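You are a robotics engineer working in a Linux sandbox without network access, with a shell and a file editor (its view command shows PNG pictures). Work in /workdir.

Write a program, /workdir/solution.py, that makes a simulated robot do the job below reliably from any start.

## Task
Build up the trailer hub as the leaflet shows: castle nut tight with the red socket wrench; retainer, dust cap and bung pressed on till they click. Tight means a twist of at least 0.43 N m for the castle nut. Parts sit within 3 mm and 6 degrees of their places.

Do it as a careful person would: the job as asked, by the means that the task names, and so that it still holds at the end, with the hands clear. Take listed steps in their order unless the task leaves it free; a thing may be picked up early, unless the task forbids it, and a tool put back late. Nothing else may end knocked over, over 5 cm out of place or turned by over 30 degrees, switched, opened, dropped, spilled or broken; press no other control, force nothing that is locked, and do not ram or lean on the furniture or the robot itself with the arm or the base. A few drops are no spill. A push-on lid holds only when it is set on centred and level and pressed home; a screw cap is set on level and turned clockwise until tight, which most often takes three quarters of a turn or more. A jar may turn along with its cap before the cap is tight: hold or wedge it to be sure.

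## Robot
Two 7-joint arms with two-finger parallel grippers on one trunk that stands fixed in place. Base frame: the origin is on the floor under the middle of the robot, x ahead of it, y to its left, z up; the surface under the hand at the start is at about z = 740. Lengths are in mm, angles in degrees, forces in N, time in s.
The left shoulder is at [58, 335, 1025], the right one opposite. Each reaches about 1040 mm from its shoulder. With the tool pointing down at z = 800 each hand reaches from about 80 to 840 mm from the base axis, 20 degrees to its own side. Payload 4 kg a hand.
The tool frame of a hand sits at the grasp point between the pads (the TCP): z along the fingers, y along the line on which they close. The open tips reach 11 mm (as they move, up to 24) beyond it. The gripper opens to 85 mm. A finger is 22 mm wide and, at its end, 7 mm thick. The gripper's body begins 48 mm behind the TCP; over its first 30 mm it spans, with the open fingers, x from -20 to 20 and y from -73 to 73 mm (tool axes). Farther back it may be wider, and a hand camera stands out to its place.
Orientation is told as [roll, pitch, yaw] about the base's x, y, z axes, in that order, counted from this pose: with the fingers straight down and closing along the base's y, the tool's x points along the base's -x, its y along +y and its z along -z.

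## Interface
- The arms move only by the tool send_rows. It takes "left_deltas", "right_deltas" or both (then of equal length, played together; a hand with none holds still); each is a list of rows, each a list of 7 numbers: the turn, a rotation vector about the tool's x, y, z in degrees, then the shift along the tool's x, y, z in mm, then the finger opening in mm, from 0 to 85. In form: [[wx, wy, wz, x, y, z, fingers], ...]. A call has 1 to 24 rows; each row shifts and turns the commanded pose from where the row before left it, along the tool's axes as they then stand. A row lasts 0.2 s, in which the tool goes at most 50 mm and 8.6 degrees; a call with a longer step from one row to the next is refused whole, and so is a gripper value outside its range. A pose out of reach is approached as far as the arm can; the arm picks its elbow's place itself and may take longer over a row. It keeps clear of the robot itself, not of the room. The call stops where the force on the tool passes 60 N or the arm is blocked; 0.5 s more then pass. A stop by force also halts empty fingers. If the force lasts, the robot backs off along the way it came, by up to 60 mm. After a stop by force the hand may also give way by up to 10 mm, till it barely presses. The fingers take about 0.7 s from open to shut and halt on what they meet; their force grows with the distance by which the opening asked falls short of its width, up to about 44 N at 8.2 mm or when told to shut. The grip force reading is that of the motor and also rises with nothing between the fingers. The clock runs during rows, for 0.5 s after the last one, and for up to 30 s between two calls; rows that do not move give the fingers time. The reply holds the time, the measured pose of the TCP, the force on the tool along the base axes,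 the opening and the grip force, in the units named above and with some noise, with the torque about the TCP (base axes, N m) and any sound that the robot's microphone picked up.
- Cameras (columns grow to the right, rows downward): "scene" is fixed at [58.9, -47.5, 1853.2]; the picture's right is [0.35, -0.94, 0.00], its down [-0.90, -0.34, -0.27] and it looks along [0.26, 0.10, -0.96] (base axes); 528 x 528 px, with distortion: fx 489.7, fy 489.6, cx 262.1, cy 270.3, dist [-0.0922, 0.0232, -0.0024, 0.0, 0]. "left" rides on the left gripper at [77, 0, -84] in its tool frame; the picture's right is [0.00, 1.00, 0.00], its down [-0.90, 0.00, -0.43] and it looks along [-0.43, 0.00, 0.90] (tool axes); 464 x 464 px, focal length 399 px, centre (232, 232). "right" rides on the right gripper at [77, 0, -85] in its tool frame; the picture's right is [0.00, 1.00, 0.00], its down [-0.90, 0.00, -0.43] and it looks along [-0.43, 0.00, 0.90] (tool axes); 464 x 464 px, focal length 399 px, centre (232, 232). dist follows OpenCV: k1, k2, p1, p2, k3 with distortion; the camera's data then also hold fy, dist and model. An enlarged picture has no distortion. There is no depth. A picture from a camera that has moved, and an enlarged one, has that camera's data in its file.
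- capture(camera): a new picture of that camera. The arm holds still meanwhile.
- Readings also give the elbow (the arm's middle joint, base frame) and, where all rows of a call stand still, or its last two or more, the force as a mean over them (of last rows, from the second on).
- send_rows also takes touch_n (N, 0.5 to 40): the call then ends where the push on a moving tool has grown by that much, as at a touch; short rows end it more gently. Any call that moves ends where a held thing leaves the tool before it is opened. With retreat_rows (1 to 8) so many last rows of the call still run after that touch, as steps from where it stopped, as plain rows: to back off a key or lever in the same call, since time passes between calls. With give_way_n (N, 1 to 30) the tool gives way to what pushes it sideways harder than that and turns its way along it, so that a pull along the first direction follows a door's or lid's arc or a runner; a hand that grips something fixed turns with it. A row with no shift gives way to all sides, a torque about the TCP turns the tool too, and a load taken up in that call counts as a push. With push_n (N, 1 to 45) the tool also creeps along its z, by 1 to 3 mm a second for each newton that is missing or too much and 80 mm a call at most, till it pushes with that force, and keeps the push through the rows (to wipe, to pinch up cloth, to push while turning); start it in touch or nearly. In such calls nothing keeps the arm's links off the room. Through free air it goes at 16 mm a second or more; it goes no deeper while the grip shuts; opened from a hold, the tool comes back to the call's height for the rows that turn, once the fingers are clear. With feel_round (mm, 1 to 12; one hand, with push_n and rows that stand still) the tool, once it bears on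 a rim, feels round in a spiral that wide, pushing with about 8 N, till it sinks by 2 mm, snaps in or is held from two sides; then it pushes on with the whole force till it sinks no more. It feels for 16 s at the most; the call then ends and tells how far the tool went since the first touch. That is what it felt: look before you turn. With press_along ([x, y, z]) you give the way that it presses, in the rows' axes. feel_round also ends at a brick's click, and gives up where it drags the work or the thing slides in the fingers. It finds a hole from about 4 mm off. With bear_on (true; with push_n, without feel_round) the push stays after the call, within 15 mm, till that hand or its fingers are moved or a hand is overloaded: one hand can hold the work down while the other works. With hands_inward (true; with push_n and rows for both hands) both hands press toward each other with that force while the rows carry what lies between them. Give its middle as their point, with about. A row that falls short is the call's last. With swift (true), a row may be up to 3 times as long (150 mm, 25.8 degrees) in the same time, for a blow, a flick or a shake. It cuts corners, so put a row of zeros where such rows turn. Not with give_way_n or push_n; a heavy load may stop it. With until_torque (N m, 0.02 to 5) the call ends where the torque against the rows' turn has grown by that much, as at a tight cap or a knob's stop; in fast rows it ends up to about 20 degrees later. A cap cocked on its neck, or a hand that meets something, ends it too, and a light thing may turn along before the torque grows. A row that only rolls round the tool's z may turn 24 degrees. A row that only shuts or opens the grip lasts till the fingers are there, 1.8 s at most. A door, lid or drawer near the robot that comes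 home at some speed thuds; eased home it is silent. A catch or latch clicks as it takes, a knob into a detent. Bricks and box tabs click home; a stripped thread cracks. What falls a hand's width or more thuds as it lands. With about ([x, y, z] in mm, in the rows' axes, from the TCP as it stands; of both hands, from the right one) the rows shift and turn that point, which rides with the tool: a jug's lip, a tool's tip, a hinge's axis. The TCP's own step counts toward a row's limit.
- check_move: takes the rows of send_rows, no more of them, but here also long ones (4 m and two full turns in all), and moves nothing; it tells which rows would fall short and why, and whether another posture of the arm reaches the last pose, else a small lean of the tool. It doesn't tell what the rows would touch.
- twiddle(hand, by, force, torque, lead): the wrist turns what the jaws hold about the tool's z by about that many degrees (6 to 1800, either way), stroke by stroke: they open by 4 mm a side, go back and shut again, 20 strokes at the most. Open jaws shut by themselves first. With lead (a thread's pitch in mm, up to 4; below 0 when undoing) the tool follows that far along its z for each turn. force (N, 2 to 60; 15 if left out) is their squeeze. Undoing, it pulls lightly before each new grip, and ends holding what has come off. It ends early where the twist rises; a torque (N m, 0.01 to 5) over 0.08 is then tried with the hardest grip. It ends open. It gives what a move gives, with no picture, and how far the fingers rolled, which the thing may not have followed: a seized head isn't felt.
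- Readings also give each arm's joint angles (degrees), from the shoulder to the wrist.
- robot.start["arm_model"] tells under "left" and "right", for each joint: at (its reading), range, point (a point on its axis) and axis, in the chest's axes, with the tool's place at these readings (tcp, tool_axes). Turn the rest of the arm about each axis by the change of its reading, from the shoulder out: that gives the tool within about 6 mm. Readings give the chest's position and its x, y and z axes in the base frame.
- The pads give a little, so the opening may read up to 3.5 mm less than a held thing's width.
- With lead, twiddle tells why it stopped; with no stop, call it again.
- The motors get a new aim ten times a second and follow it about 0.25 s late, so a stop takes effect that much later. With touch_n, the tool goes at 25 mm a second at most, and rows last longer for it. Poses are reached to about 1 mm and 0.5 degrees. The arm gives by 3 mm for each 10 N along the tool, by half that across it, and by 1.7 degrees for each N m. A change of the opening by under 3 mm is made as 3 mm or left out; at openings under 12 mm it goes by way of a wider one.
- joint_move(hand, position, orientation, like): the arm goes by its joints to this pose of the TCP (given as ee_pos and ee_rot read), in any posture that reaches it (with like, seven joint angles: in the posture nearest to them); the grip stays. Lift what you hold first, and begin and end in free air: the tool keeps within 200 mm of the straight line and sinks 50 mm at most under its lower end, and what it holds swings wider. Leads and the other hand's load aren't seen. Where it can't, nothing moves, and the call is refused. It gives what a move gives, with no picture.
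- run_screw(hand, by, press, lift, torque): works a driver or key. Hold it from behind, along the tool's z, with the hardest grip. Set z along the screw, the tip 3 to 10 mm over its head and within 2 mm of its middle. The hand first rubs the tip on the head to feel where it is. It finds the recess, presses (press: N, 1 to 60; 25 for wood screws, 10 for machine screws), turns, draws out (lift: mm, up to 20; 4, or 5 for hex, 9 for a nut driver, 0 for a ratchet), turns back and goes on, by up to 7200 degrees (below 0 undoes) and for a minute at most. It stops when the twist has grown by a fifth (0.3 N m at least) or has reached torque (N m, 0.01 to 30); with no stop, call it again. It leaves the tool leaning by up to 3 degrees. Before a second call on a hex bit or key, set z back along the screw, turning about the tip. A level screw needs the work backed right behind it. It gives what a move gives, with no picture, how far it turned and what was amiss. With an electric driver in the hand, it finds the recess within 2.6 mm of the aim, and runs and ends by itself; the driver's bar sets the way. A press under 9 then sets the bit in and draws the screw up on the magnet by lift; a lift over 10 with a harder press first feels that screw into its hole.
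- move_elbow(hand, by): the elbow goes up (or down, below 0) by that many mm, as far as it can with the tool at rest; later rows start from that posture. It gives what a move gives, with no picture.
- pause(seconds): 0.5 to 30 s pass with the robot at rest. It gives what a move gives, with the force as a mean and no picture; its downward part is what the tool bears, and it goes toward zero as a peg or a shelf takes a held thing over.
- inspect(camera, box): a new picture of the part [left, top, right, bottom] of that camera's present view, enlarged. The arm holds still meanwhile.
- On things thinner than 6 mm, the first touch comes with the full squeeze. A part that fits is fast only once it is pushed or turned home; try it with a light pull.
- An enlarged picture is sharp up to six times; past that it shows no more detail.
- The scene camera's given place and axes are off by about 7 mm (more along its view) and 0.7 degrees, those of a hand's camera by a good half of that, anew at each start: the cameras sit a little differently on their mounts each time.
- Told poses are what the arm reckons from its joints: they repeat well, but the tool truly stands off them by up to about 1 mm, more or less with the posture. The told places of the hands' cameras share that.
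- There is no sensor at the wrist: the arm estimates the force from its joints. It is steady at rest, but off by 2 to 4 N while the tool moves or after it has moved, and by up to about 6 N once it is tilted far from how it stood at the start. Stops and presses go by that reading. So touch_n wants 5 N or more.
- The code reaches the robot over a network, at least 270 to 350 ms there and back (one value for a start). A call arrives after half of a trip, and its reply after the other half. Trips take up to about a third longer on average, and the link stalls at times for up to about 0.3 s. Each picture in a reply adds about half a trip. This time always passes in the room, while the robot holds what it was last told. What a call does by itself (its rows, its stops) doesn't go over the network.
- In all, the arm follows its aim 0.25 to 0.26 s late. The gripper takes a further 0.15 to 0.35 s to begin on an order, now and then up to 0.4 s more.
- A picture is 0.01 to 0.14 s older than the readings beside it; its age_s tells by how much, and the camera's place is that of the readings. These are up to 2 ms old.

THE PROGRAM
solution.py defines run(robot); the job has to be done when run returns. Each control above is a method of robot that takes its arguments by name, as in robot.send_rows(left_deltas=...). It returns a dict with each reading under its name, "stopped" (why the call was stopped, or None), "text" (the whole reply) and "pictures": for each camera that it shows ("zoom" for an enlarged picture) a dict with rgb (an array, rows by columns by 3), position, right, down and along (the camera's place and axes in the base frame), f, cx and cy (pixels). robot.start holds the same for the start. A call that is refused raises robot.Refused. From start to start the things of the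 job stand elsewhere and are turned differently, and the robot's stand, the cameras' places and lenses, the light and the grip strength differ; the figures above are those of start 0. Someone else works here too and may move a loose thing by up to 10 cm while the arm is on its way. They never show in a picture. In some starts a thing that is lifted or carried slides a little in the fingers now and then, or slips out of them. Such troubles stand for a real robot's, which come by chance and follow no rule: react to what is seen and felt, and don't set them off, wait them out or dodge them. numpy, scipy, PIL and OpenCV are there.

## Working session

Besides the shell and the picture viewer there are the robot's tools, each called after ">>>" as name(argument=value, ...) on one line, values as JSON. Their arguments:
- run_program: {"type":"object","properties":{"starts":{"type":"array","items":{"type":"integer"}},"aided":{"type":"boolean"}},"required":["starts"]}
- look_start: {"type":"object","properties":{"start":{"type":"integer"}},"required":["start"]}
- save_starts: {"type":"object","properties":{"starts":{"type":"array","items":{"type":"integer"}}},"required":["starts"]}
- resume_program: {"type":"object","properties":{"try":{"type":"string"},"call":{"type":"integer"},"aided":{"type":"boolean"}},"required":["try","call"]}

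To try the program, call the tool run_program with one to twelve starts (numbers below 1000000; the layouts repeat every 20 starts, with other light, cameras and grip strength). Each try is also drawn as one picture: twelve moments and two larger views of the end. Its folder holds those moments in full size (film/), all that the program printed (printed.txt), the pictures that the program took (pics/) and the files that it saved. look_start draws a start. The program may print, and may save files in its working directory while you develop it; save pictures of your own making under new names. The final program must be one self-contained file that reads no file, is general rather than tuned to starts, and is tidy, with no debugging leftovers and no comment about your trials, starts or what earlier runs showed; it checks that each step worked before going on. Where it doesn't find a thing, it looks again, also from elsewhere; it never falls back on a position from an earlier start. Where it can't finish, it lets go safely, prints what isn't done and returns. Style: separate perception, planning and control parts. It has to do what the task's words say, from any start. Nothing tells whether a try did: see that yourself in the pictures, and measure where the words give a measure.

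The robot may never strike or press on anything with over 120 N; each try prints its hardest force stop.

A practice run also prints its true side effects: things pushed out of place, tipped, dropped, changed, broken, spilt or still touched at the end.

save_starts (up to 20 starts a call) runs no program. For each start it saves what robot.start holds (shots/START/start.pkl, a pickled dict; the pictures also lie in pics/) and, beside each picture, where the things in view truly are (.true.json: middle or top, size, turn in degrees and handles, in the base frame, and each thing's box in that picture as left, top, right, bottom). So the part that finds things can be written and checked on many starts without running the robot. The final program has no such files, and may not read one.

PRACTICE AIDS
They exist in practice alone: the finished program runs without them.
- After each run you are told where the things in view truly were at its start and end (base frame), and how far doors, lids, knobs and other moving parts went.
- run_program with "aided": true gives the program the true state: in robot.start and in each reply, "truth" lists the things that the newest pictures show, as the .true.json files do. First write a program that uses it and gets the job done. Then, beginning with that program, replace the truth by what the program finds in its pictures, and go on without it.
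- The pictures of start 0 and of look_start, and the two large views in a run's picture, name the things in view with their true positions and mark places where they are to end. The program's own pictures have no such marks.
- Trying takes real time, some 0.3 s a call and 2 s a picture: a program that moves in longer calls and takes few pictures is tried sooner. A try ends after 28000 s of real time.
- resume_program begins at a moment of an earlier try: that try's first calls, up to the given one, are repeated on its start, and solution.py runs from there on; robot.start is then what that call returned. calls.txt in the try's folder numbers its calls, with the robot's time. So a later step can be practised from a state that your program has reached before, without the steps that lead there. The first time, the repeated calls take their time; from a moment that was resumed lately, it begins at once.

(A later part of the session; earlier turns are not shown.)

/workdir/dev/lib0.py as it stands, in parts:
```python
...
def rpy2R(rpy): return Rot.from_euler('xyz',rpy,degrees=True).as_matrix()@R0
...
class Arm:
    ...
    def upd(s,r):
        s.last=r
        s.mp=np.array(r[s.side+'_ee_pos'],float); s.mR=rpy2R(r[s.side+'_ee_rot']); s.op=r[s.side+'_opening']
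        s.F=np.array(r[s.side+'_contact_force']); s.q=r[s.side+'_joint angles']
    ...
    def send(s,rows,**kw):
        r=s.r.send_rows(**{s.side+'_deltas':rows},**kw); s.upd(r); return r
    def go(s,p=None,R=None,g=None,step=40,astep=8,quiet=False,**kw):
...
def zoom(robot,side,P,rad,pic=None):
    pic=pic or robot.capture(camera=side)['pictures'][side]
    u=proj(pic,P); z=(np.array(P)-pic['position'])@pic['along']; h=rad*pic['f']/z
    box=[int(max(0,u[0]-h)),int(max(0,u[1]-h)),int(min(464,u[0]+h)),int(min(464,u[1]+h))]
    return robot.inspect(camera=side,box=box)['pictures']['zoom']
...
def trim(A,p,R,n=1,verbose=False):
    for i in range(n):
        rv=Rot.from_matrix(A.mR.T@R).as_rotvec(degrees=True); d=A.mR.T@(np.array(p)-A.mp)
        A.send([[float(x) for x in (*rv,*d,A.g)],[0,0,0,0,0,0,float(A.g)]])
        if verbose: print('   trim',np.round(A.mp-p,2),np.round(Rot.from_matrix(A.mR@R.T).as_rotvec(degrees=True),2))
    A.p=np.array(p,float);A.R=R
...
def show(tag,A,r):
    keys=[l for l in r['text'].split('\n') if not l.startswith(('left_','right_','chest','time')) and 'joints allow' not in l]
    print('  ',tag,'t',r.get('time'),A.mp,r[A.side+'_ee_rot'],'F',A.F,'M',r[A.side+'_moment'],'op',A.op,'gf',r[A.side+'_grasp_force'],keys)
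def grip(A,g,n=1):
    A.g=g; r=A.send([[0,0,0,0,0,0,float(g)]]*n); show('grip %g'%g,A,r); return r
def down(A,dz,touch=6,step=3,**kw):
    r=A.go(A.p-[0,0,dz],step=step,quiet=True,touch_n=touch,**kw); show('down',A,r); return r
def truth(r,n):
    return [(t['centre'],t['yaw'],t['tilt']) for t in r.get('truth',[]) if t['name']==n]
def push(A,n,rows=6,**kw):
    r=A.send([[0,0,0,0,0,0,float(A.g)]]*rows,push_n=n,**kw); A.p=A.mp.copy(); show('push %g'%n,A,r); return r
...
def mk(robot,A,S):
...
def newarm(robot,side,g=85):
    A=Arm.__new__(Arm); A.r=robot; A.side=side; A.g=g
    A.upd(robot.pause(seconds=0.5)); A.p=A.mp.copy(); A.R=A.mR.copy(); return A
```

```bash
cd /workdir; python3 - <<'EOF'
import re
L=open('runs/016_start4/printed.txt').read().split('\n')
for i,l in enumerate(L):
    if l.strip().startswith('turn'):
        m=re.search(r'\[([^\]]*)\] \[([^\]]*)\] F (\[[^\]]*\]) M \[([^\]]*)\] op ([\d.]+) gf ([\d.]+) (.*)',l)
        print(m.group(1),m.group(2),m.group(3),m.group(4).split(',')[2],m.group(5),m.group(7),re.findall(r'\], (-?[\d.]+), (\d)',L[i+1]))
    elif not l.startswith('[('): print(l)
EOF
```

```text
   grip 55 t 475.0 [529.4  -0.9 902.3] [1.1, -0.3, -39.0] F [-0.9  1.4  2.3] M [-0.17, -0.06, 0.17] op 55.2 gf 0.1 []
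right go [530.9  -0.7 938.1] -> [530.3  -0.9 938.2] [-0.4, 0.1, -39.0] F [1.5 0.6 0.7] op 55.2 stop None q [20.0, 44.9, -31.5, 65.5, 22.3, 75.7, 91.6] []
   trim [ 0.5  -0.56  0.5 ] [ 0.17 -0.27  0.  ]
   grip 0 t 480.4 [531.3  -1.4 938.4] [0.3, -0.1, -39.0] F [ 0.  -1.3  1.7] M [0.05, 0.17, 0.0] op 27.9 gf 49.2 []
531.1  -1.3 938.4 0.2, -0.1, -43.9 [-0.6  0.   0.3]  -0.02 27.9 [] [('-43.0', '0'), ('-101.0', '0')]
531.1  -1.3 938.4 0.1, -0.2, -48.8 [-2.3 -2.2  0.8]  0.07 27.9 [] [('-48.0', '0'), ('-106.0', '0')]
530.9  -1.4 938.4 0.1, -0.1, -53.6 [ 1.8 -2.9  1. ]  0.03 27.9 [] [('-53.0', '0'), ('-111.0', '0')]
530.9  -1.4 938.4 0.1, 0.0, -58.8 [-1.1 -4.1  0.9]  0.09 27.9 [] [('-58.0', '0'), ('-116.0', '0')]
530.9  -1.3 938.4 0.0, -0.1, -63.7 [-0.9 -3.5  2.6]  0.25 27.9 [] [('-63.0', '1'), ('-121.0', '0')]
530.9  -1.4 938.4 -0.1, -0.1, -68.7 [-0.6 -2.4  2.3]  0.08 27.9 [] [('-68.0', '1'), ('-126.0', '0')]
530.9  -1.5 938.4 -0.1, 0.1, -73.7 [-2.8 -3.7  2.4]  0.0 27.9 [] [('-73.0', '1'), ('-131.0', '0')]
530.8  -1.4 938.3 -0.1, 0.1, -78.6 [-1.8 -2.9  3.9]  0.06 27.9 [] [('-78.0', '1'), ('-136.0', '0')]
530.6  -1.2 938.3 0.0, -0.1, -83.7 [-2.5 -3.6  2.3]  0.08 27.9 [] [('-83.0', '1'), ('-141.0', '0')]
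530.4  -1.2 938.3 0.0, -0.2, -88.6 [-1.7 -5.8  2.1]  0.12 27.9 [] [('-88.0', '1'), ('-146.0', '0')]
530.4  -1.2 938.3 0.0, -0.1, -93.8 [-2.4 -2.9  1.8]  0.21 27.9 [] [('-93.0', '1'), ('-151.0', '0')]
530.3  -1.1 938.3 0.1, -0.1, -98.8 [-2.7 -3.1  1.7]  0.14 27.9 [] [('-98.0', '1'), ('-156.0', '0')]
530.5  -1.2 938.3 -0.2, -0.1, -103.7 [-2.2 -5.2  1. ]  0.25 27.9 [] [('-103.0', '1'), ('-161.0', '0')]
530.3  -1.3 938.2 -0.1, 0.2, -108.6 [-1.8 -4.1  1.9]  0.2 27.9 [] [('-108.0', '1'), ('-166.0', '0')]
530.4  -1.1 938.3 -0.1, -0.2, -113.7 [-3.1 -4.6  2.2]  0.22 27.9 [] [('-113.0', '1'), ('-171.0', '0')]
530.   -1.  938.2 0.2, -0.1, -118.4 [-2.1 -3.7  3.2]  0.21 27.9 [] [('-118.0', '1'), ('-176.0', '0')]
530.   -1.1 938.2 0.1, -0.2, -123.5 [-2.4 -4.7  0.9]  0.25 27.9 [] [('-123.0', '1'), ('179.0', '0')]
530.   -1.2 938.2 -0.1, -0.2, -128.2 [-5.4 -3.9  1.9]  0.14 27.9 [] [('-127.0', '1'), ('175.0', '0')]
529.8  -1.1 938.2 -0.1, -0.2, -133.4 [-3.8 -5.   2.9]  0.21 27.9 [] [('-132.0', '1'), ('170.0', '0')]
530.   -0.5 938.5 -0.1, 0.0, -138.4 [-1.7 -2.4  1.4]  0.16 27.6 [] [('-133.0', '1'), ('169.0', '0')]
530.4  -0.2 938.8 -0.2, 0.1, -143.4 [-2.8 -1.6  4.4]  0.52 27.3 [] [('-134.0', '1'), ('168.0', '0')]
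530.1  -0.6 938.7 -0.3, 0.2, -148.3 [-1.9  0.   4.1]  0.49 27.3 [] [('-139.0', '0'), ('164.0', '0')]
530.   -0.6 938.7 -0.3, 0.5, -153.3 [-2.   0.3  0.8]  0.47 27.3 [] [('-143.0', '0'), ('160.0', '0')]
530.3  -0.6 938.7 -0.4, 0.1, -157.9 [-1.8 -0.7  2.3]  0.48 27.3 [] [('-147.0', '0'), ('156.0', '0')]
530.3  -0.6 938.8 -0.3, 0.1, -162.8 [-2.1 -0.6  5.3]  0.41 27.3 [] [('-151.0', '0'), ('152.0', '0')]
530.4  -0.5 938.9 -0.1, 0.0, -167.7 [-3.3 -0.6  4.2]  0.59 27.3 [] [('-154.0', '0'), ('148.0', '0')]
530.5  -0.6 938.9 -0.3, 0.1, -172.5 [-3.5  0.   4.4]  0.7 27.3 [] [('-158.0', '0'), ('144.0', '0')]
530.7  -0.4 938.8 -0.4, 0.0, -177.5 [-3.5 -0.4  3.3]  0.71 27.6 [] [('-162.0', '0'), ('141.0', '0')]
531.5  -0.6 939.1 -0.3, 0.1, 176.8 [-0.7 -0.5  3.3]  0.51 27.6 [] [('-163.0', '0'), ('140.0', '0')]
531.6  -0.7 939.5 -0.3, 0.2, 171.9 [-0.9  1.   3.8]  0.56 27.6 [] [('-163.0', '0'), ('140.0', '0')]
531.1  -0.4 939.6 0.3, 0.3, 167.4 [ 0.1 -0.3  3.9]  0.62 27.6 [] [('-165.0', '0'), ('138.0', '0')]
531.1  -0.4 939.6 0.4, 0.3, 162.7 [-1.   0.5  3.4]  0.75 27.6 [] [('-169.0', '0'), ('133.0', '0')]
531.1  -0.5 939.6 0.4, 0.3, 157.9 [-1.7  0.2  5.3]  0.89 27.6 [] [('-174.0', '0'), ('129.0', '0')]
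531.   -0.5 939.6 0.5, 0.3, 152.8 [-1.2  0.4  3.3]  0.9 27.6 [] [('-178.0', '0'), ('124.0', '0')]
530.5  -0.4 939.6 0.5, 0.4, 148.0 [-0.5 -3.4  4.1]  1.12 27.9 [] [('177.0', '0'), ('120.0', '0')]
530.5  -0.4 939.5 0.5, 0.3, 143.4 [-1.8  0.   5.3]  1.15 27.9 [] [('173.0', '0'), ('115.0', '0')]
530.5  -0.6 939.5 0.3, 0.0, 138.3 [-1.6 -1.8  3.3]  1.27 27.9 [] [('168.0', '0'), ('110.0', '0')]
530.4  -0.5 939.5 0.4, 0.2, 133.5 [-1.  -2.   6.4]  1.34 27.9 [] [('163.0', '0'), ('105.0', '0')]
530.3  -0.5 939.5 0.4, 0.3, 128.8 [-0.9 -2.9  4.2]  1.52 27.9 [] [('158.0', '0'), ('101.0', '0')]
530.3  -0.5 939.5 0.4, 0.3, 124.1 [-1.9 -2.6  6.5]  1.43 27.9 [] [('154.0', '0'), ('96.0', '0')]
530.3  -0.6 939.4 0.4, 0.2, 119.2 [-2.  -0.8  5.7]  1.7 27.9 [] [('149.0', '0'), ('92.0', '0')]
530.2  -0.6 939.4 0.2, 0.1, 114.4 [-1.5 -2.3  5.2]  1.76 28.5 [] [('144.0', '0'), ('87.0', '0')]
530.1  -0.6 939.4 0.2, 0.1, 109.7 [-0.9 -2.4  4.7]  1.93 28.5 [] [('140.0', '0'), ('82.0', '0')]
530.1  -0.6 939.3 0.1, 0.0, 105.0 [-1.8 -1.6  5.4]  2.1 28.5 [] [('135.0', '0'), ('78.0', '0')]
530.2  -0.7 939.3 0.0, 0.1, 100.8 [-0.5 -4.3  5. ]  2.59 29.1 [] [('132.0', '0'), ('75.0', '0')]
529.9  -0.4 938.9 0.0, 0.1, 96.4 [-1.4 -3.8  4.8]  2.92 32.5 [] [('132.0', '0'), ('75.0', '0')]
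529.5   0.  938.5 0.0, 0.2, 92.7 [-1.9 -3.7  6.8]  3.5 35.3 [] [('132.0', '0'), ('75.0', '0')]
530.1  -0.6 937.9 -0.1, 0.0, 88.6 [-0.4 -3.7  3.6]  4.25 38.8 [] [('132.0', '0'), ('75.0', '0')]
```

```bash
cd /workdir; sed -n 208,222p runs/016_start4/calls.txt; sed -n 284,296p runs/016_start4/calls.txt
```

```text
208 472.2 s send_rows
209 473.6 s pause
210 475.0 s send_rows
211 475.3 s capture
212 477.3 s send_rows
213 478.6 s send_rows
214 480.4 s send_rows
215 480.8 s capture
216 482.2 s send_rows
217 482.6 s capture
218 484.0 s send_rows
219 484.4 s capture
220 485.8 s send_rows
221 486.1 s capture
222 487.6 s send_rows
284 543.0 s send_rows
285 543.4 s capture
286 544.8 s send_rows
287 545.1 s capture
288 546.5 s send_rows
289 546.9 s capture
290 548.3 s send_rows
291 548.7 s capture
292 550.1 s send_rows
293 550.5 s capture
294 552.0 s send_rows
295 552.3 s capture
296 553.7 s send_rows
```

View /workdir/runs/016_start4/film.png

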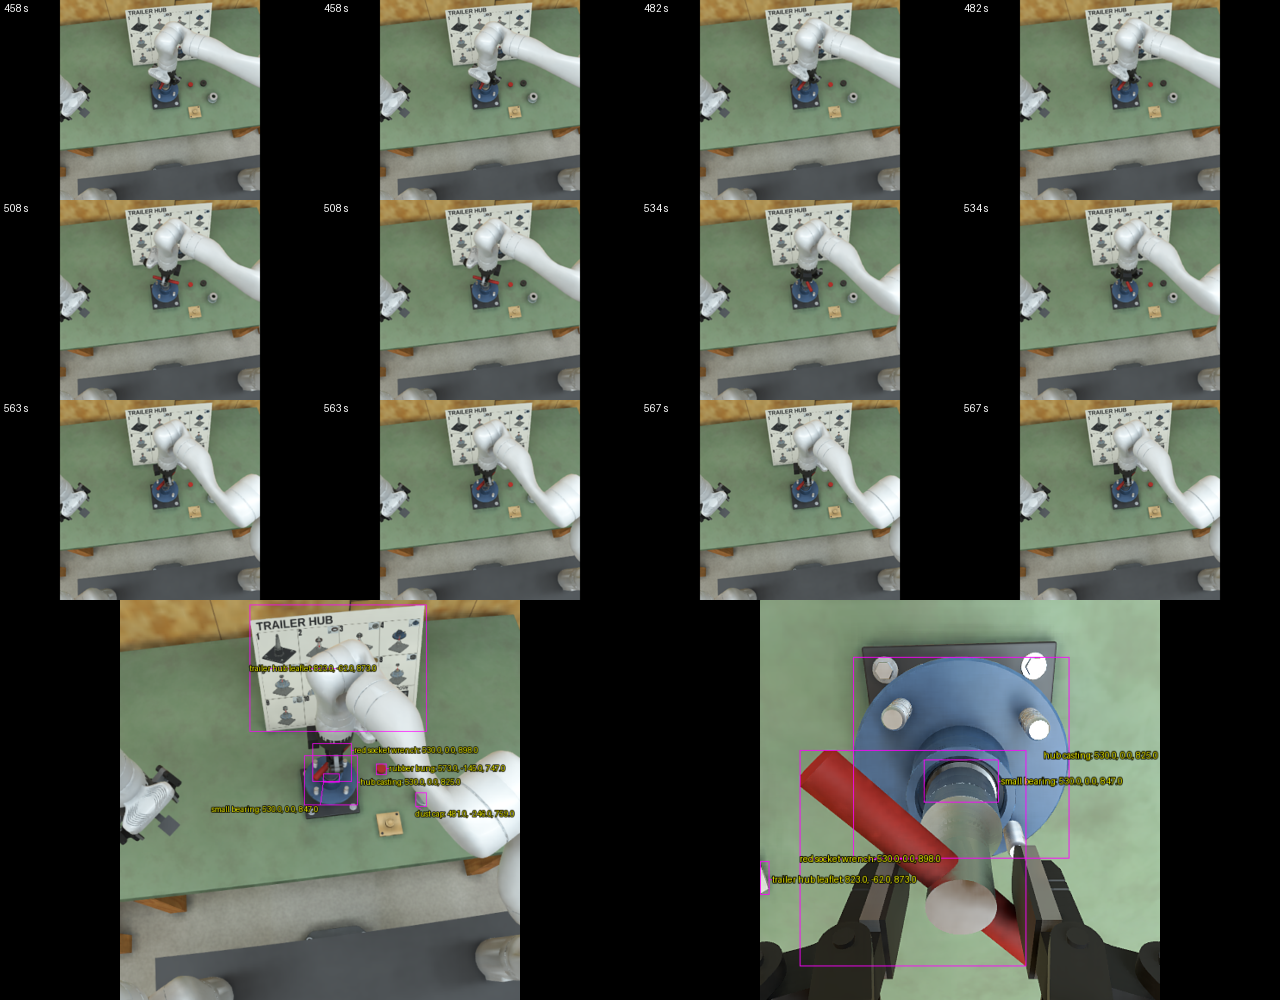

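View /workdir/pics/leaf.png

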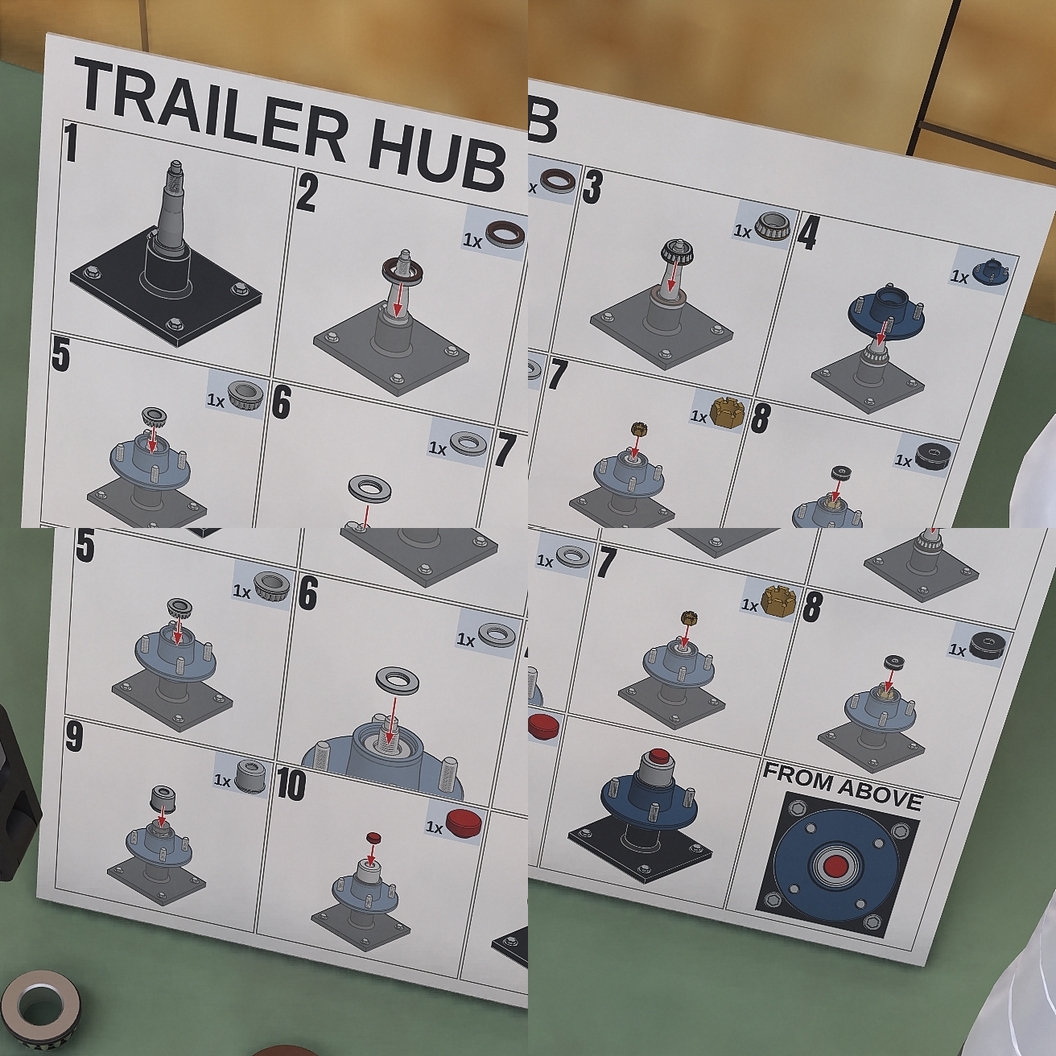

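```bash
cd /workdir; cat dev/lib0.py > solution.py; cat >> solution.py <<'EOF'
def run(robot):
    A=newarm(robot,'right',0)
    S=np.array([530.9,-0.74,0]); 
    tr,pick,look=mk(robot,A,S)
    grip(A,60); r=tr('red socket wrench','castle nut','hub casting')
    yw=truth(r,'red socket wrench')[0][1]
    R=rpy2R([0,0,yw]); A.go([S[0],S[1],938],R); A.go([S[0],S[1],901.5],step=10); trim(A,A.p,R,1,True); grip(A,0)
    r=A.go([S[0],S[1],940],step=4,quiet=True); show('lift',A,r); tr('red socket wrench','castle nut','hub casting')
    A.go([S[0],S[1],970]); A.go(R=rpy2R([0,0,-104])); A.go([537.57,-367.88,960]); A.go([537.57,-367.88,795]); down(A,20); grip(A,60); A.go([537.57,-367.88,960]);tr('red socket wrench')
    R=rpy2R([0,0,-60])
    z=pick('nut retainer',[574.3,-216.8],34,742,R)
    A.go([S[0],S[1],940]); zz=z+886-740
    A.go([S[0],S[1],zz],step=10); trim(A,[S[0],S[1],zz],A.R,1,True); tr('nut retainer')
    down(A,25,6,2); tr('nut retainer')
    for n in (8,15,25,35,45):
        r=push(A,n,6); tr('nut retainer','castle nut')
        if 'click' in r['text']: break
    grip(A,50); look('nut retainer',950)
    z=pick('dust cap',[482.2,-246.1],44,756,R)
    A.go([A.p[0],A.p[1],960]);A.go([S[0],S[1],960]); zz=z+886-740
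    A.go([S[0],S[1],zz],step=10); trim(A,[S[0],S[1],zz],A.R,1,True); tr('dust cap')
    down(A,40,6,2); tr('dust cap')
    for n in (8,15,25,35,45):
        r=push(A,n,6); tr('dust cap')
        if 'click' in r['text']: break
    grip(A,60); look('dust cap',950)
    z=pick('rubber bung',[573.7,-145.75],26,747,R,23)
    A.go([A.p[0],A.p[1],960]);A.go([S[0],S[1],960]); zz=z+900-740
    A.go([S[0],S[1],zz],step=10); trim(A,[S[0],S[1],zz],A.R,1,True); tr('rubber bung')
    down(A,20,6,2); tr('rubber bung')
    for n in (8,15,25,35,45):
        r=push(A,n,6); tr('rubber bung')
        if 'click' in r['text']: break
    grip(A,50); look('rubber bung',960)
EOF
```

```text
(no output)
```

>>> resume_program(try="016_start4", call=284, aided=true)

```text
start 4: the program ran to its end; ended at 705 s after 112 calls; force stops 0; side effects: none; picture: runs/017_start4/film.png
truly, at the start (base frame, mm): grease seal middle [396.0, 99.0, 744.0], turned 150.0 degrees; large bearing middle [388.0, -45.0, 747.0], turned 68.0 degrees; hub casting middle [472.0, 335.0, 775.0], turned 36.0 degrees; small bearing middle [485.0, 169.0, 747.0], turned 5.0 degrees; spindle washer middle [420.0, -140.0, 760.0], turned -90.0 degrees; castle nut middle [371.0, -218.0, 747.0], turned 163.0 degrees; nut retainer middle [573.0, -216.0, 746.0], turned 108.0 degrees; dust cap middle [481.0, -246.0, 759.0], turned -21.0 degrees; rubber bung middle [573.0, -145.0, 747.0], turned 88.0 degrees; red socket wrench middle [537.0, -368.0, 779.0], turned -104.0 degrees
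truly, at the end (base frame, mm): hub casting middle [530.0, 0.0, 825.0], turned 90.0 degrees; dust cap middle [530.0, 0.0, 875.0], turned -21.0 degrees; rubber bung middle [530.0, 0.0, 901.0], turned 88.0 degrees; trailer hub leaflet middle [823.0, -62.0, 873.0], turned -90.0 degrees; red socket wrench middle [537.0, -369.0, 779.0], turned -104.0 degrees
5 gf 0.0 []
   grip 85 t 660.4 [531.8  -0.4 923.3] [0.1, 0.2, -60.0] F [-0.8  1.1  0.6] M [-0.11, 0.05, -0.09] op 85.2 gf 0.0 []
[('dust cap', [([530.0, 0.0, 875.0], -21.0, 0)])]
[('rubber bung', [([573.0, -145.0, 747.0], 88.0, 0)])]
   trim [-0.1  -0.45 -9.39] [-0.04 -0.14  0.1 ]
   grip 23 t 672.0 [ 573.9 -146.2  763.7] [0.1, 0.0, -59.8] F [ 1.  -1.8  5.3] M [0.21, 0.24, -0.07] op 25.1 gf 7.5 []
[('rubber bung', [([573.0, -145.0, 770.0], 88.0, 0)])]
right go [ 573.7 -145.8  960. ] -> [ 573.  -146.2  950.8] [0.0, 0.0, -59.8] F [ 1.6 -0.6 -1.7] op 25.1 stop None q [4.0, 39.6, -29.6, 72.3, 19.3, 72.9, 86.7] []
right go [530.9  -0.7 960. ] -> [530.4  -1.4 950.2] [-0.1, -0.2, -59.8] F [ 0.1 -1.3 -0.1] op 25.1 stop None q [21.4, 43.4, -28.6, 64.9, 20.0, 76.3, 72.3] []
right go [530.9  -0.7 930.7] -> [530.7  -1.2 920.9] [0.0, -0.1, -59.8] F [-0.4 -1.3  2.1] op 25.1 stop None q [21.2, 44.8, -28.2, 67.9, 20.5, 72.1, 71.6] []
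   trim [-0.5   0.04  0.31] [ 0.05 -0.09 -0.3 ]
[('rubber bung', [([530.0, 0.0, 914.0], 88.0, 0)])]
   down t 684.3 [530.7  -1.6 918.1] [0.1, 0.0, -60.3] F [-1.5  0.1  3.2] M [-0.13, -0.1, -0.05] op 25.7 gf 8.4 ["stopped in row 8 (right hand): the force on the tool changed by as much as was asked; the commanded pose now lies on the row's line, as far along as the tool got"]
[('rubber bung', [([530.0, 0.0, 902.0], 88.0, 0)])]
   push 8 t 686.9 [530.7  -1.5 918. ] [0.1, -0.1, -60.3] F [-3.4 -2.8  8.1] M [-0.17, -0.06, -0.06] op 25.7 gf 8.7 []
[('rubber bung', [([530.0, 0.0, 902.0], 88.0, 0)])]
   push 15 t 689.9 [530.7  -1.4 917.6] [0.1, -0.2, -60.3] F [-5.1 -4.3 15.9] M [-0.23, 0.09, -0.04] op 25.7 gf 17.7 []
[('rubber bung', [([530.0, 0.0, 901.0], 88.0, 0)])]
   push 25 t 692.5 [530.7  -1.4 917.6] [0.2, -0.3, -60.3] F [-6.9 -6.1 24.7] M [-0.31, 0.18, -0.04] op 25.7 gf 17.5 []
[('rubber bung', [([530.0, 0.0, 901.0], 88.0, 0)])]
   push 35 t 695.0 [531.1  -1.3 917.7] [0.3, -0.3, -60.3] F [-9.2 -8.3 35.2] M [-0.38, 0.33, -0.02] op 25.7 gf 18.2 []
[('rubber bung', [([530.0, 0.0, 901.0], 88.0, 0)])]
   push 45 t 697.6 [531.1  -1.2 917.6] [0.3, -0.3, -60.3] F [-11.1 -10.1  44.1] M [-0.46, 0.44, -0.02] op 25.7 gf 18.0 []
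[('rubber bung', [([530.0, 0.0, 901.0], 88.0, 0)])]
   grip 50 t 700.5 [531.   -1.4 917.9] [0.2, -0.3, -60.3] F [-0.9 -1.7  1.3] M [0.2, -0.02, 0.06] op 50.5 gf 0.2 []
   grip 85 t 703.7 [530.9  -0.2 932.7] [0.0, 0.0, -60.2] F [ 0.4 -0.3  0.8] M [0.0, 0.19, 0.03] op 85.2 gf 0.2 []
[('rubber bung', [([530.0, 0.0, 901.0], 88.0, 0)])]
```

```bash
cd /workdir; cat runs/017_start4/printed.txt | cut -c1-300; ls runs/017_start4/pics | tail -30
```

```text
   grip 60 t 546.0 [531.6  -0.8 938.1] [-0.3, 0.2, 146.1] F [ 0.4 -0.3  2.1] M [-0.05, 0.07, 0.01] op 60.1 gf 0.1 []
[('red socket wrench', [([530.0, 0.0, 898.0], 177.0, 0)]), ('castle nut', []), ('hub casting', [([530.0, 0.0, 825.0], 90.0, 0)])]
right go [530.9  -0.7 938. ] -> [531.8  -0.6 937.2] [-0.6, 0.1, 175.7] F [ 0.2 -1.2  2.9] op 60.1 stop None q [35.8, 40.5, 2.5, 67.6, -2.1, 71.4, -37.6] []
right go [530.9  -0.7 901.5] -> [531.5  -0.8 899.6] [-0.6, 0.1, 175.7] F [ 2.7 -2.1  2.4] op 60.1 stop None q [35.8, 42.5, 2.3, 71.1, -2.2, 66.0, -37.5] []
   trim [ 0.4  -0.06  0.5 ] [ 0.09 -0.11 -0.3 ]
   grip 0 t 552.7 [531.3  -0.6 902.1] [-0.1, 0.1, 176.7] F [ 0.9 -0.3  1. ] M [0.13, 0.22, 0.13] op 34.7 gf 49.9 []
   lift t 555.7 [531.2  -0.1 940.1] [-0.1, 0.1, 176.7] F [-1.1 -1.2 -1.8] M [0.13, 0.07, -0.13] op 34.7 gf 50.1 []
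[('red socket wrench', [([530.0, 0.0, 936.0], 177.0, 0)]), ('castle nut', []), ('hub casting', [([530.0, 0.0, 825.0], 90.0, 0)])]
right go [530.9  -0.7 970. ] -> [531.2  -0.9 970.3] [-0.1, 0.1, 176.7] F [-0.7  0.1 -1. ] op 34.7 stop None q [36.0, 39.4, 2.4, 63.5, -1.6, 77.0, -37.1] []
right go [530.9  -0.7 970. ] -> [531.1  -1.  969.4] [0.0, 0.2, -104.1] F [-0.4 -1.8 -0.7] op 34.7 stop None q [27.1, 40.6, -16.0, 63.1, 10.5, 77.4, 34.3] []
right go [ 537.6 -367.9  960. ] -> [ 536.5 -368.4  958.5] [-0.1, 0.3, -104.3] F [ 0.6 -2.  -0.7] op 34.7 stop None q [-14.7, 28.2, -14.9, 87.1, 7.3, 65.7, 74.2] []
right go [ 537.6 -367.9  795. ] -> [ 537.4 -367.3  793.8] [0.1, 0.2, -104.2] F [-1.1 -0.6 -1.8] op 34.7 stop None q [-12.4, 41.7, -11.9, 98.6, 11.9, 40.8, 70.2] []
   down t 567.2 [ 537.3 -367.4  783.3] [0.1, 0.2, -104.3] F [-0.5  1.  -0.1] M [-0.11, -0.03, 0.08] op 34.7 gf 49.5 ["stopped in row 6 (right hand): the force on the tool changed by as much as was asked; the commanded pose now lies on the row's line, as far along as the tool got"]
   grip 60 t 568.9 [ 537.3 -367.5  783.4] [0.1, 0.2, -104.3] F [-0.2  1.   2.6] M [-0.12, 0.02, 0.13] op 60.5 gf 0.0 []
right go [ 537.6 -367.9  960. ] -> [ 537.5 -368.3  959.3] [0.0, 0.2, -104.3] F [ 0.7 -1.9  0.9] op 60.5 stop None q [-15.0, 28.4, -15.7, 86.8, 7.9, 65.9, 73.6] []
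[('red socket wrench', [([537.0, -369.0, 779.0], -104.0, 0)])]
[('nut retainer', [([573.0, -216.0, 746.0], 108.0, 0)])]
   trim [-0.2  -0.2  -0.42] [-0.04 -0.14  0.2 ]
   grip 0 t 582.4 [ 574.2 -217.   764.8] [0.1, -0.1, -59.8] F [ 0.1 -0.9  2.9] M [0.23, 0.0, 0.04] op 33.2 gf 50.0 []
[('nut retainer', [([574.0, -217.0, 771.0], 108.0, 0)])]
right go [530.9  -0.7 940. ] -> [529.8  -1.  939.4] [0.0, -0.3, -59.9] F [ 0.6 -0.8  1.1] op 33.2 stop None q [22.4, 43.3, -26.0, 66.3, 18.5, 74.2, 72.9] []
right go [530.9  -0.7 911. ] -> [530.2  -1.3 910.8] [0.1, -0.2, -59.8] F [ 1.4 -1.1  1.5] op 33.2 stop None q [22.2, 44.7, -25.7, 69.2, 19.1, 70.0, 72.4] []
   trim [-0.8   0.24 -0.32] [-0.12 -0.19 -0.3 ]
[('nut retainer', [([530.0, 1.0, 892.0], 107.0, 0)])]
   down t 594.5 [530.8  -1.  895.2] [0.1, -0.2, -60.3] F [0. 1. 2.] M [-0.21, 0.08, 0.14] op 33.2 gf 49.8 ["stopped in row 11 (right hand): the force on the tool changed by as much as was asked; the commanded pose now lies on the row's line, as far along as the tool got"]
[('nut retainer', [([530.0, 0.0, 876.0], 107.0, 0)])]
   push 8 t 597.0 [530.9  -0.8 895.6] [0.2, -0.2, -60.3] F [-1.4 -0.4  7.9] M [-0.25, 0.12, 0.14] op 33.2 gf 49.9 []
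[('nut retainer', [([530.0, 0.0, 877.0], 107.0, 0)]), ('castle nut', [([530.0, 0.0, 866.0], 119.0, 0)])]
   push 15 t 599.6 [530.9  -0.9 895.6] [0.3, -0.2, -60.3] F [-2.8 -1.8 13.9] M [-0.27, 0.18, 0.15] op 33.2 gf 49.9 []
[('nut retainer', [([530.0, 0.0, 877.0], 107.0, 0)]), ('castle nut', [([530.0, 0.0, 866.0], 119.0, 0)])]
   push 25 t 602.2 [530.9  -1.  895.3] [0.4, 0.1, -60.2] F [-5.2 -5.3 25.9] M [-0.25, 0.33, 0.15] op 33.2 gf 50.5 []
[('nut retainer', [([530.0, 0.0, 877.0], 107.0, 0)]), ('castle nut', [([530.0, 0.0, 866.0], 119.0, 0)])]
   push 35 t 604.7 [530.3  -1.1 883.1] [0.4, 0.0, -60.2] F [-6.  -8.4 33.6] M [0.01, 0.51, 0.12] op 32.9 gf 49.6 ['heard: snap']
[('nut retainer', [([530.0, 0.0, 871.0], 105.0, 0)]), ('castle nut', [])]
   push 45 t 607.3 [530.3  -1.  882.9] [0.3, -0.2, -60.2] F [ -8.7 -10.6  45.6] M [-0.29, 0.74, 0.12] op 32.9 gf 49.6 []
[('nut retainer', [([530.0, 0.0, 871.0], 105.0, 0)]), ('castle nut', [])]
   grip 50 t 610.1 [530.3  -1.1 882.8] [0.1, -0.2, -60.3] F [ 1.5 -1.6  3.8] M [0.29, 0.24, 0.03] op 49.6 gf 0.0 []
   grip 85 t 613.6 [531.9  -0.5 922.2] [0.0, 0.2, -60.2] F [-0.5 -1.1  1.2] M [0.17, -0.1, -0.09] op 85.2 gf 0.1 []
[('nut retainer', [([530.0, 0.0, 871.0], 105.0, 0)])]
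[('dust cap', [([481.0, -246.0, 759.0], -21.0, 0)])]
   trim [ -1.4   -0.4  -10.19] [0.31 0.06 0.4 ]
   grip 0 t 625.7 [ 481.  -246.3  768.1] [0.1, 0.3, -59.6] F [-0.1 -1.1  3.7] M [0.22, 0.1, -0.06] op 43.7 gf 49.5 []
[('dust cap', [([481.0, -246.0, 784.0], -21.0, 0)])]
right go [ 482.2 -246.1  960. ] -> [ 480.3 -247.2  950.3] [0.1, 0.3, -59.6] F [ 0.8 -0.8  0.6] op 43.7 stop None q [-11.5, 25.2, -31.6, 97.3, 14.3, 61.6, 95.8] []
right go [530.9  -0.7 960. ] -> [527.6  -1.1 950.8] [0.1, 0.3, -59.6] F [-0.9 -2.5  2.4] op 43.7 stop None q [21.0, 43.0, -28.8, 65.7, 19.6, 75.7, 72.5] []
right go [530.9  -0.7 923.8] -> [528.2  -1.5 914.5] [0.1, 0.2, -59.6] F [ 1.3 -0.7  3.2] op 43.7 stop None q [20.9, 44.8, -28.2, 69.2, 20.4, 70.6, 71.7] []
   trim [ 0.   -0.06  0.51] [ 0.22  0.01 -0.1 ]
[('dust cap', [([531.0, 0.0, 915.0], -21.0, 0)])]
   down t 641.1 [530.7  -0.8 885.4] [0.1, 0.2, -60.1] F [-2.  -2.   3.6] M [0.33, -0.24, 0.0] op 43.7 gf 49.8 []
[('dust cap', [([530.0, 0.0, 876.0], -21.0, 0)])]
   push 8 t 643.6 [530.7  -0.8 885.3] [0.1, 0.2, -60.1] F [-2.7 -2.7  7.6] M [0.33, -0.22, 0.0] op 43.7 gf 49.4 []
[('dust cap', [([530.0, 0.0, 876.0], -21.0, 0)])]
   push 15 t 646.4 [530.8  -0.7 885.2] [0.2, 0.2, -60.1] F [-4.4 -4.3 13.9] M [0.31, -0.17, 0.0] op 43.7 gf 49.6 []
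[('dust cap', [([530.0, 0.0, 876.0], -21.0, 0)])]
   push 25 t 648.9 [530.3  -1.1 884. ] [0.2, 0.2, -60.1] F [-7.9 -6.8 24.4] M [0.12, -0.01, 0.04] op 43.7 gf 50.4 ['heard: snap']
[('dust cap', [([530.0, 0.0, 875.0], -21.0, 0)])]
   push 35 t 651.5 [530.3  -1.  884. ] [0.2, 0.2, -60.0] F [-10.1  -9.8  35. ] M [0.03, 0.13, 0.1] op 43.7 gf 49.8 []
[('dust cap', [([530.0, 0.0, 875.0], -21.0, 0)])]
   push 45 t 654.1 [530.3  -1.  883.9] [0.2, 0.1, -60.0] F [-12.3 -11.8  44.2] M [-0.05, 0.26, 0.15] op 43.7 gf 49.9 []
[('dust cap', [([530.0, 0.0, 875.0], -21.0, 0)])]
   grip 60 t 656.9 [530.3  -1.1 883.8] [0.1, 0.2, -60.0] F [-2.1 -1.1  1.9] M [0.26, -0.24, -0.01] op 60.5 gf 0.0 []
   grip 85 t 660.4 [531.8  -0.4 923.3] [0.1, 0.2, -60.0] F [-0.8  1.1  0.6] M [-0.11, 0.05, -0.09] op 85.2 gf 0.0 []
[('dust cap', [([530.0, 0.0, 875.0], -21.0, 0)])]
[('rubber bung', [([573.0, -145.0, 747.0], 88.0, 0)])]
   trim [-0.1  -0.45 -9.39] [-0.04 -0.14  0.1 ]
   grip 23 t 672.0 [ 573.9 -146.2  763.7] [0.1, 0.0, -59.8] F [ 1.  -1.8  5.3] M [0.21, 0.24, -0.07] op 25.1 gf 7.5 []
[('rubber bung', [([573.0, -145.0, 770.0], 88.0, 0)])]
right go [ 573.7 -145.8  960. ] -> [ 573.  -146.2  950.8] [0.0, 0.0, -59.8] F [ 1.6 -0.6 -1.7] op 25.1 stop None q [4.0, 39.6, -29.6, 72.3, 19.3, 72.9, 86.7] []
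right go [530.9  -0.7 960. ] -> [530.4  -1.4 950.2] [-0.1, -0.2, -59.8] F [ 0.1 -1.3 -0.1] op 25.1 stop None q [21.4, 43.4, -28.6, 64.9, 20.0, 76.3, 72.3] []
right go [530.9  -0.7 930.7] -> [530.7  -1.2 920.9] [0.0, -0.1, -59.8] F [-0.4 -1.3  2.1] op 25.1 stop None q [21.2, 44.8, -28.2, 67.9, 20.5, 72.1, 71.6] []
   trim [-0.5   0.04  0.31] [ 0.05 -0.09 -0.3 ]
[('rubber bung', [([530.0, 0.0, 914.0], 88.0, 0)])]
   down t 684.3 [530.7  -1.6 918.1] [0.1, 0.0, -60.3] F [-1.5  0.1  3.2] M [-0.13, -0.1, -0.05] op 25.7 gf 8.4 ["stopped in row 8 (right hand): the force on the tool changed by as much as was asked; the commanded pose now lies on the row's line, as far along as the tool got"]
[('rubber bung', [([530.0, 0.0, 902.0], 88.0, 0)])]
   push 8 t 686.9 [530.7  -1.5 918. ] [0.1, -0.1, -60.3] F [-3.4 -2.8  8.1] M [-0.17, -0.06, -0.06] op 25.7 gf 8.7 []
[('rubber bung', [([530.0, 0.0, 902.0], 88.0, 0)])]
   push 15 t 689.9 [530.7  -1.4 917.6] [0.1, -0.2, -60.3] F [-5.1 -4.3 15.9] M [-0.23, 0.09, -0.04] op 25.7 gf 17.7 []
[('rubber bung', [([530.0, 0.0, 901.0], 88.0, 0)])]
   push 25 t 692.5 [530.7  -1.4 917.6] [0.2, -0.3, -60.3] F [-6.9 -6.1 24.7] M [-0.31, 0.18, -0.04] op 25.7 gf 17.5 []
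[('rubber bung', [([530.0, 0.0, 901.0], 88.0, 0)])]
   push 35 t 695.0 [531.1  -1.3 917.7] [0.3, -0.3, -60.3] F [-9.2 -8.3 35.2] M [-0.38, 0.33, -0.02] op 25.7 gf 18.2 []
[('rubber bung', [([530.0, 0.0, 901.0], 88.0, 0)])]
   push 45 t 697.6 [531.1  -1.2 917.6] [0.3, -0.3, -60.3] F [-11.1 -10.1  44.1] M [-0.46, 0.44, -0.02] op 25.7 gf 18.0 []
[('rubber bung', [([530.0, 0.0, 901.0], 88.0, 0)])]
   grip 50 t 700.5 [531.   -1.4 917.9] [0.2, -0.3, -60.3] F [-0.9 -1.7  1.3] M [0.2, -0.02, 0.06] op 50.5 gf 0.2 []
   grip 85 t 703.7 [530.9  -0.2 932.7] [0.0, 0.0, -60.2] F [ 0.4 -0.3  0.8] M [0.0, 0.19, 0.03] op 85.2 gf 0.2 []
[('rubber bung', [([530.0, 0.0, 901.0], 88.0, 0)])]
410_right.json
410_right.png
412_right.json
412_right.png
416_right.json
416_right.png
417_zoom.json
417_zoom.png
420_right.json
420_right.png
426_right.json
426_right.png
433_right.json
433_right.png
435_right.json
435_right.png
437_right.json
437_right.png
439_right.json
439_right.png
441_right.json
441_right.png
443_right.json
443_right.png
445_right.json
445_right.png
449_right.json
449_right.png
450_zoom.json
450_zoom.png
```

```bash
cd /workdir; awk '$2>650 && $2<668' runs/017_start4/calls.txt; cat dev/lib0.py > solution.py; cat >> solution.py <<'EOF'
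def run(robot):
    A=newarm(robot,'right',85)
    S=np.array([530.9,-0.74,0]); 
    tr,pick,look=mk(robot,A,S)
    R=rpy2R([0,0,-60])
    z=pick('rubber bung',[573.7,-145.75],26,747,R,23)
    A.go([A.p[0],A.p[1],960]);A.go([S[0],S[1],960]); zz=z+900-740
    A.go([S[0],S[1],zz],step=10); trim(A,[S[0],S[1],zz],A.R,1,True); r=tr('rubber bung')
    zoom(robot,'right',[S[0],S[1],900],35,r['pictures']['right'])
    down(A,20,5,2); tr('rubber bung')
    grip(A,45); r=tr('rubber bung')
    A.go([S[0],S[1],940]); grip(A,0); trim(A,[S[0],S[1],940],R,1,True)
    down(A,20,5,2); tr('rubber bung')
    for n in (8,15,25,35,45):
        r=push(A,n,6); tr('rubber bung')
        if 'heard' in r['text']: break
    print(r['text'])
    r=robot.pause(seconds=0.5); A.upd(r); show('pause',A,r)
    for i in range(8):
        r=A.send([[0,0,0,0,0,-5.,0]]); show('up5',A,r)
    print(r['text'])
    grip(A,85); r=tr('rubber bung')
    zoom(robot,'right',[S[0],S[1],890],35,r['pictures']['right'])
EOF
```

```text
356 651.5 s send_rows
357 651.9 s capture
358 654.1 s send_rows
359 654.4 s capture
360 656.9 s send_rows
361 658.7 s send_rows
362 660.4 s send_rows
363 660.7 s capture
364 661.2 s inspect
365 662.5 s send_rows
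366 664.1 s send_rows
367 664.5 s capture
368 666.3 s send_rows
```

>>> resume_program(try="017_start4", call=362, aided=true)

```text
start 4: the program ran to its end; ended at 717 s after 46 calls; force stops 0; side effects: none; picture: runs/018_start4/film.png
truly, at the start (base frame, mm): grease seal middle [396.0, 99.0, 744.0], turned 150.0 degrees; large bearing middle [388.0, -45.0, 747.0], turned 68.0 degrees; hub casting middle [472.0, 335.0, 775.0], turned 36.0 degrees; small bearing middle [485.0, 169.0, 747.0], turned 5.0 degrees; spindle washer middle [420.0, -140.0, 760.0], turned -90.0 degrees; castle nut middle [371.0, -218.0, 747.0], turned 163.0 degrees; nut retainer middle [573.0, -216.0, 746.0], turned 108.0 degrees; dust cap middle [481.0, -246.0, 759.0], turned -21.0 degrees; rubber bung middle [573.0, -145.0, 747.0], turned 88.0 degrees; red socket wrench middle [537.0, -368.0, 779.0], turned -104.0 degrees
truly, at the end (base frame, mm): hub casting middle [530.0, 0.0, 825.0], turned 90.0 degrees; dust cap middle [530.0, 0.0, 875.0], turned -21.0 degrees; rubber bung middle [530.0, 0.0, 896.0], turned 88.0 degrees; trailer hub leaflet middle [823.0, -62.0, 873.0], turned -90.0 degrees; red socket wrench middle [537.0, -369.0, 779.0], turned -104.0 degrees
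 135.1]
left_elbow: [98.0, 358.0, 1443.1]
right_ee_pos: [530.9, -0.6, 926.6]
right_ee_rot: [0.4, -0.1, -60.0]
right_contact_force: [-6.6, -7.5, 34.4]
right_mean force: [-5.2, -6.85, 32.24]
right_moment: [-0.09, 0.29, -0.03]
right_opening: 0.0
right_grasp_force: 39.7
right_joint angles: [21.3, 44.4, -28.0, 67.7, 20.4, 72.3, 71.5]
right_elbow: [334.1, -230.0, 1327.9]
right joints allow a turn about the tool's z of: [290.0, -120.0]
chest position: [-0.6, -0.3, 1024.8]
chest axes: [[1.0, 0.0, 0.0007], [0.0, 1.0, 0.0002], [-0.0007, -0.0002, 1.0]]
heard: snap
   pause t 705.7 [530.9  -0.6 926.6] [0.4, -0.1, -60.0] F [-6.6 -7.4 34.4] M [-0.11, 0.29, -0.03] op 0.0 gf 39.9 []
   up5 t 706.8 [531.   -0.6 926.6] [0.2, -0.1, -60.0] F [-5.3 -4.1 27.5] M [-0.21, 0.2, 0.05] op 0.0 gf 39.7 []
   up5 t 707.9 [531.   -0.6 926.6] [0.1, -0.1, -60.0] F [-3.7 -2.9 21.2] M [-0.17, 0.14, 0.05] op 0.0 gf 39.4 []
   up5 t 708.9 [531.1  -0.6 926.6] [-0.1, -0.1, -60.0] F [-2.2 -1.5 13.8] M [-0.19, 0.12, 0.04] op 0.0 gf 40.0 []
   up5 t 709.9 [531.1  -0.6 926.6] [-0.2, -0.1, -60.0] F [-0.6  0.   6.5] M [-0.16, 0.06, 0.03] op 0.0 gf 39.6 []
   up5 t 711.0 [530.7  -0.6 930.2] [-0.2, -0.1, -60.0] F [-0.5 -0.5  1.3] M [0.09, -0.16, -0.12] op 0.0 gf 37.9 []
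   up5 t 712.0 [530.5  -0.6 935.5] [-0.2, -0.1, -60.0] F [-0.8  0.1  0.7] M [-0.08, -0.16, -0.19] op 0.0 gf 38.0 []
   up5 t 713.1 [530.8  -0.4 941.1] [-0.2, -0.1, -60.0] F [-1.7 -1.6  0.5] M [0.13, -0.25, -0.07] op 0.0 gf 37.2 []
   up5 t 714.2 [530.6  -0.8 945.4] [-0.2, -0.1, -60.0] F [-0.6 -0.9 -0.2] M [0.13, -0.08, -0.1] op 0.0 gf 38.2 []
time: 714.2
left_ee_pos: [400.4, 350.0, 1049.9]
left_ee_rot: [-0.1, 0.2, 44.9]
left_contact_force: [1.1, 1.4, 1.5]
left_moment: [-0.15, 0.11, -0.03]
left_opening: 85.2
left_grasp_force: 0.0
left_joint angles: [-29.3, 6.8, -28.7, 99.6, 3.2, 74.6, 135.1]
left_elbow: [97.0, 358.0, 1443.0]
right_ee_pos: [530.6, -0.8, 945.4]
right_ee_rot: [-0.2, -0.1, -60.0]
right_contact_force: [-0.6, -0.9, -0.2]
right_moment: [0.13, -0.08, -0.1]
right_opening: 0.0
right_grasp_force: 38.2
right_joint angles: [21.5, 43.8, -28.2, 65.1, 19.7, 75.9, 72.2]
right_elbow: [331.1, -229.8, 1330.9]
right joints allow a turn about the tool's z of: [280.0, -120.0]
chest position: [-0.1, -0.0, 1024.8]
chest axes: [[1.0, 0.0, 0.0], [0.0, 1.0, 0.0], [0.0, 0.0, 1.0]]
   grip 85 t 716.0 [530.7  -0.8 945.3] [-0.2, -0.1, -60.0] F [-0.6 -0.9 -0.1] M [0.12, -0.08, -0.11] op 85.2 gf 0.2 []
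[('rubber bung', [([530.0, 0.0, 896.0], 88.0, 0)])]
```

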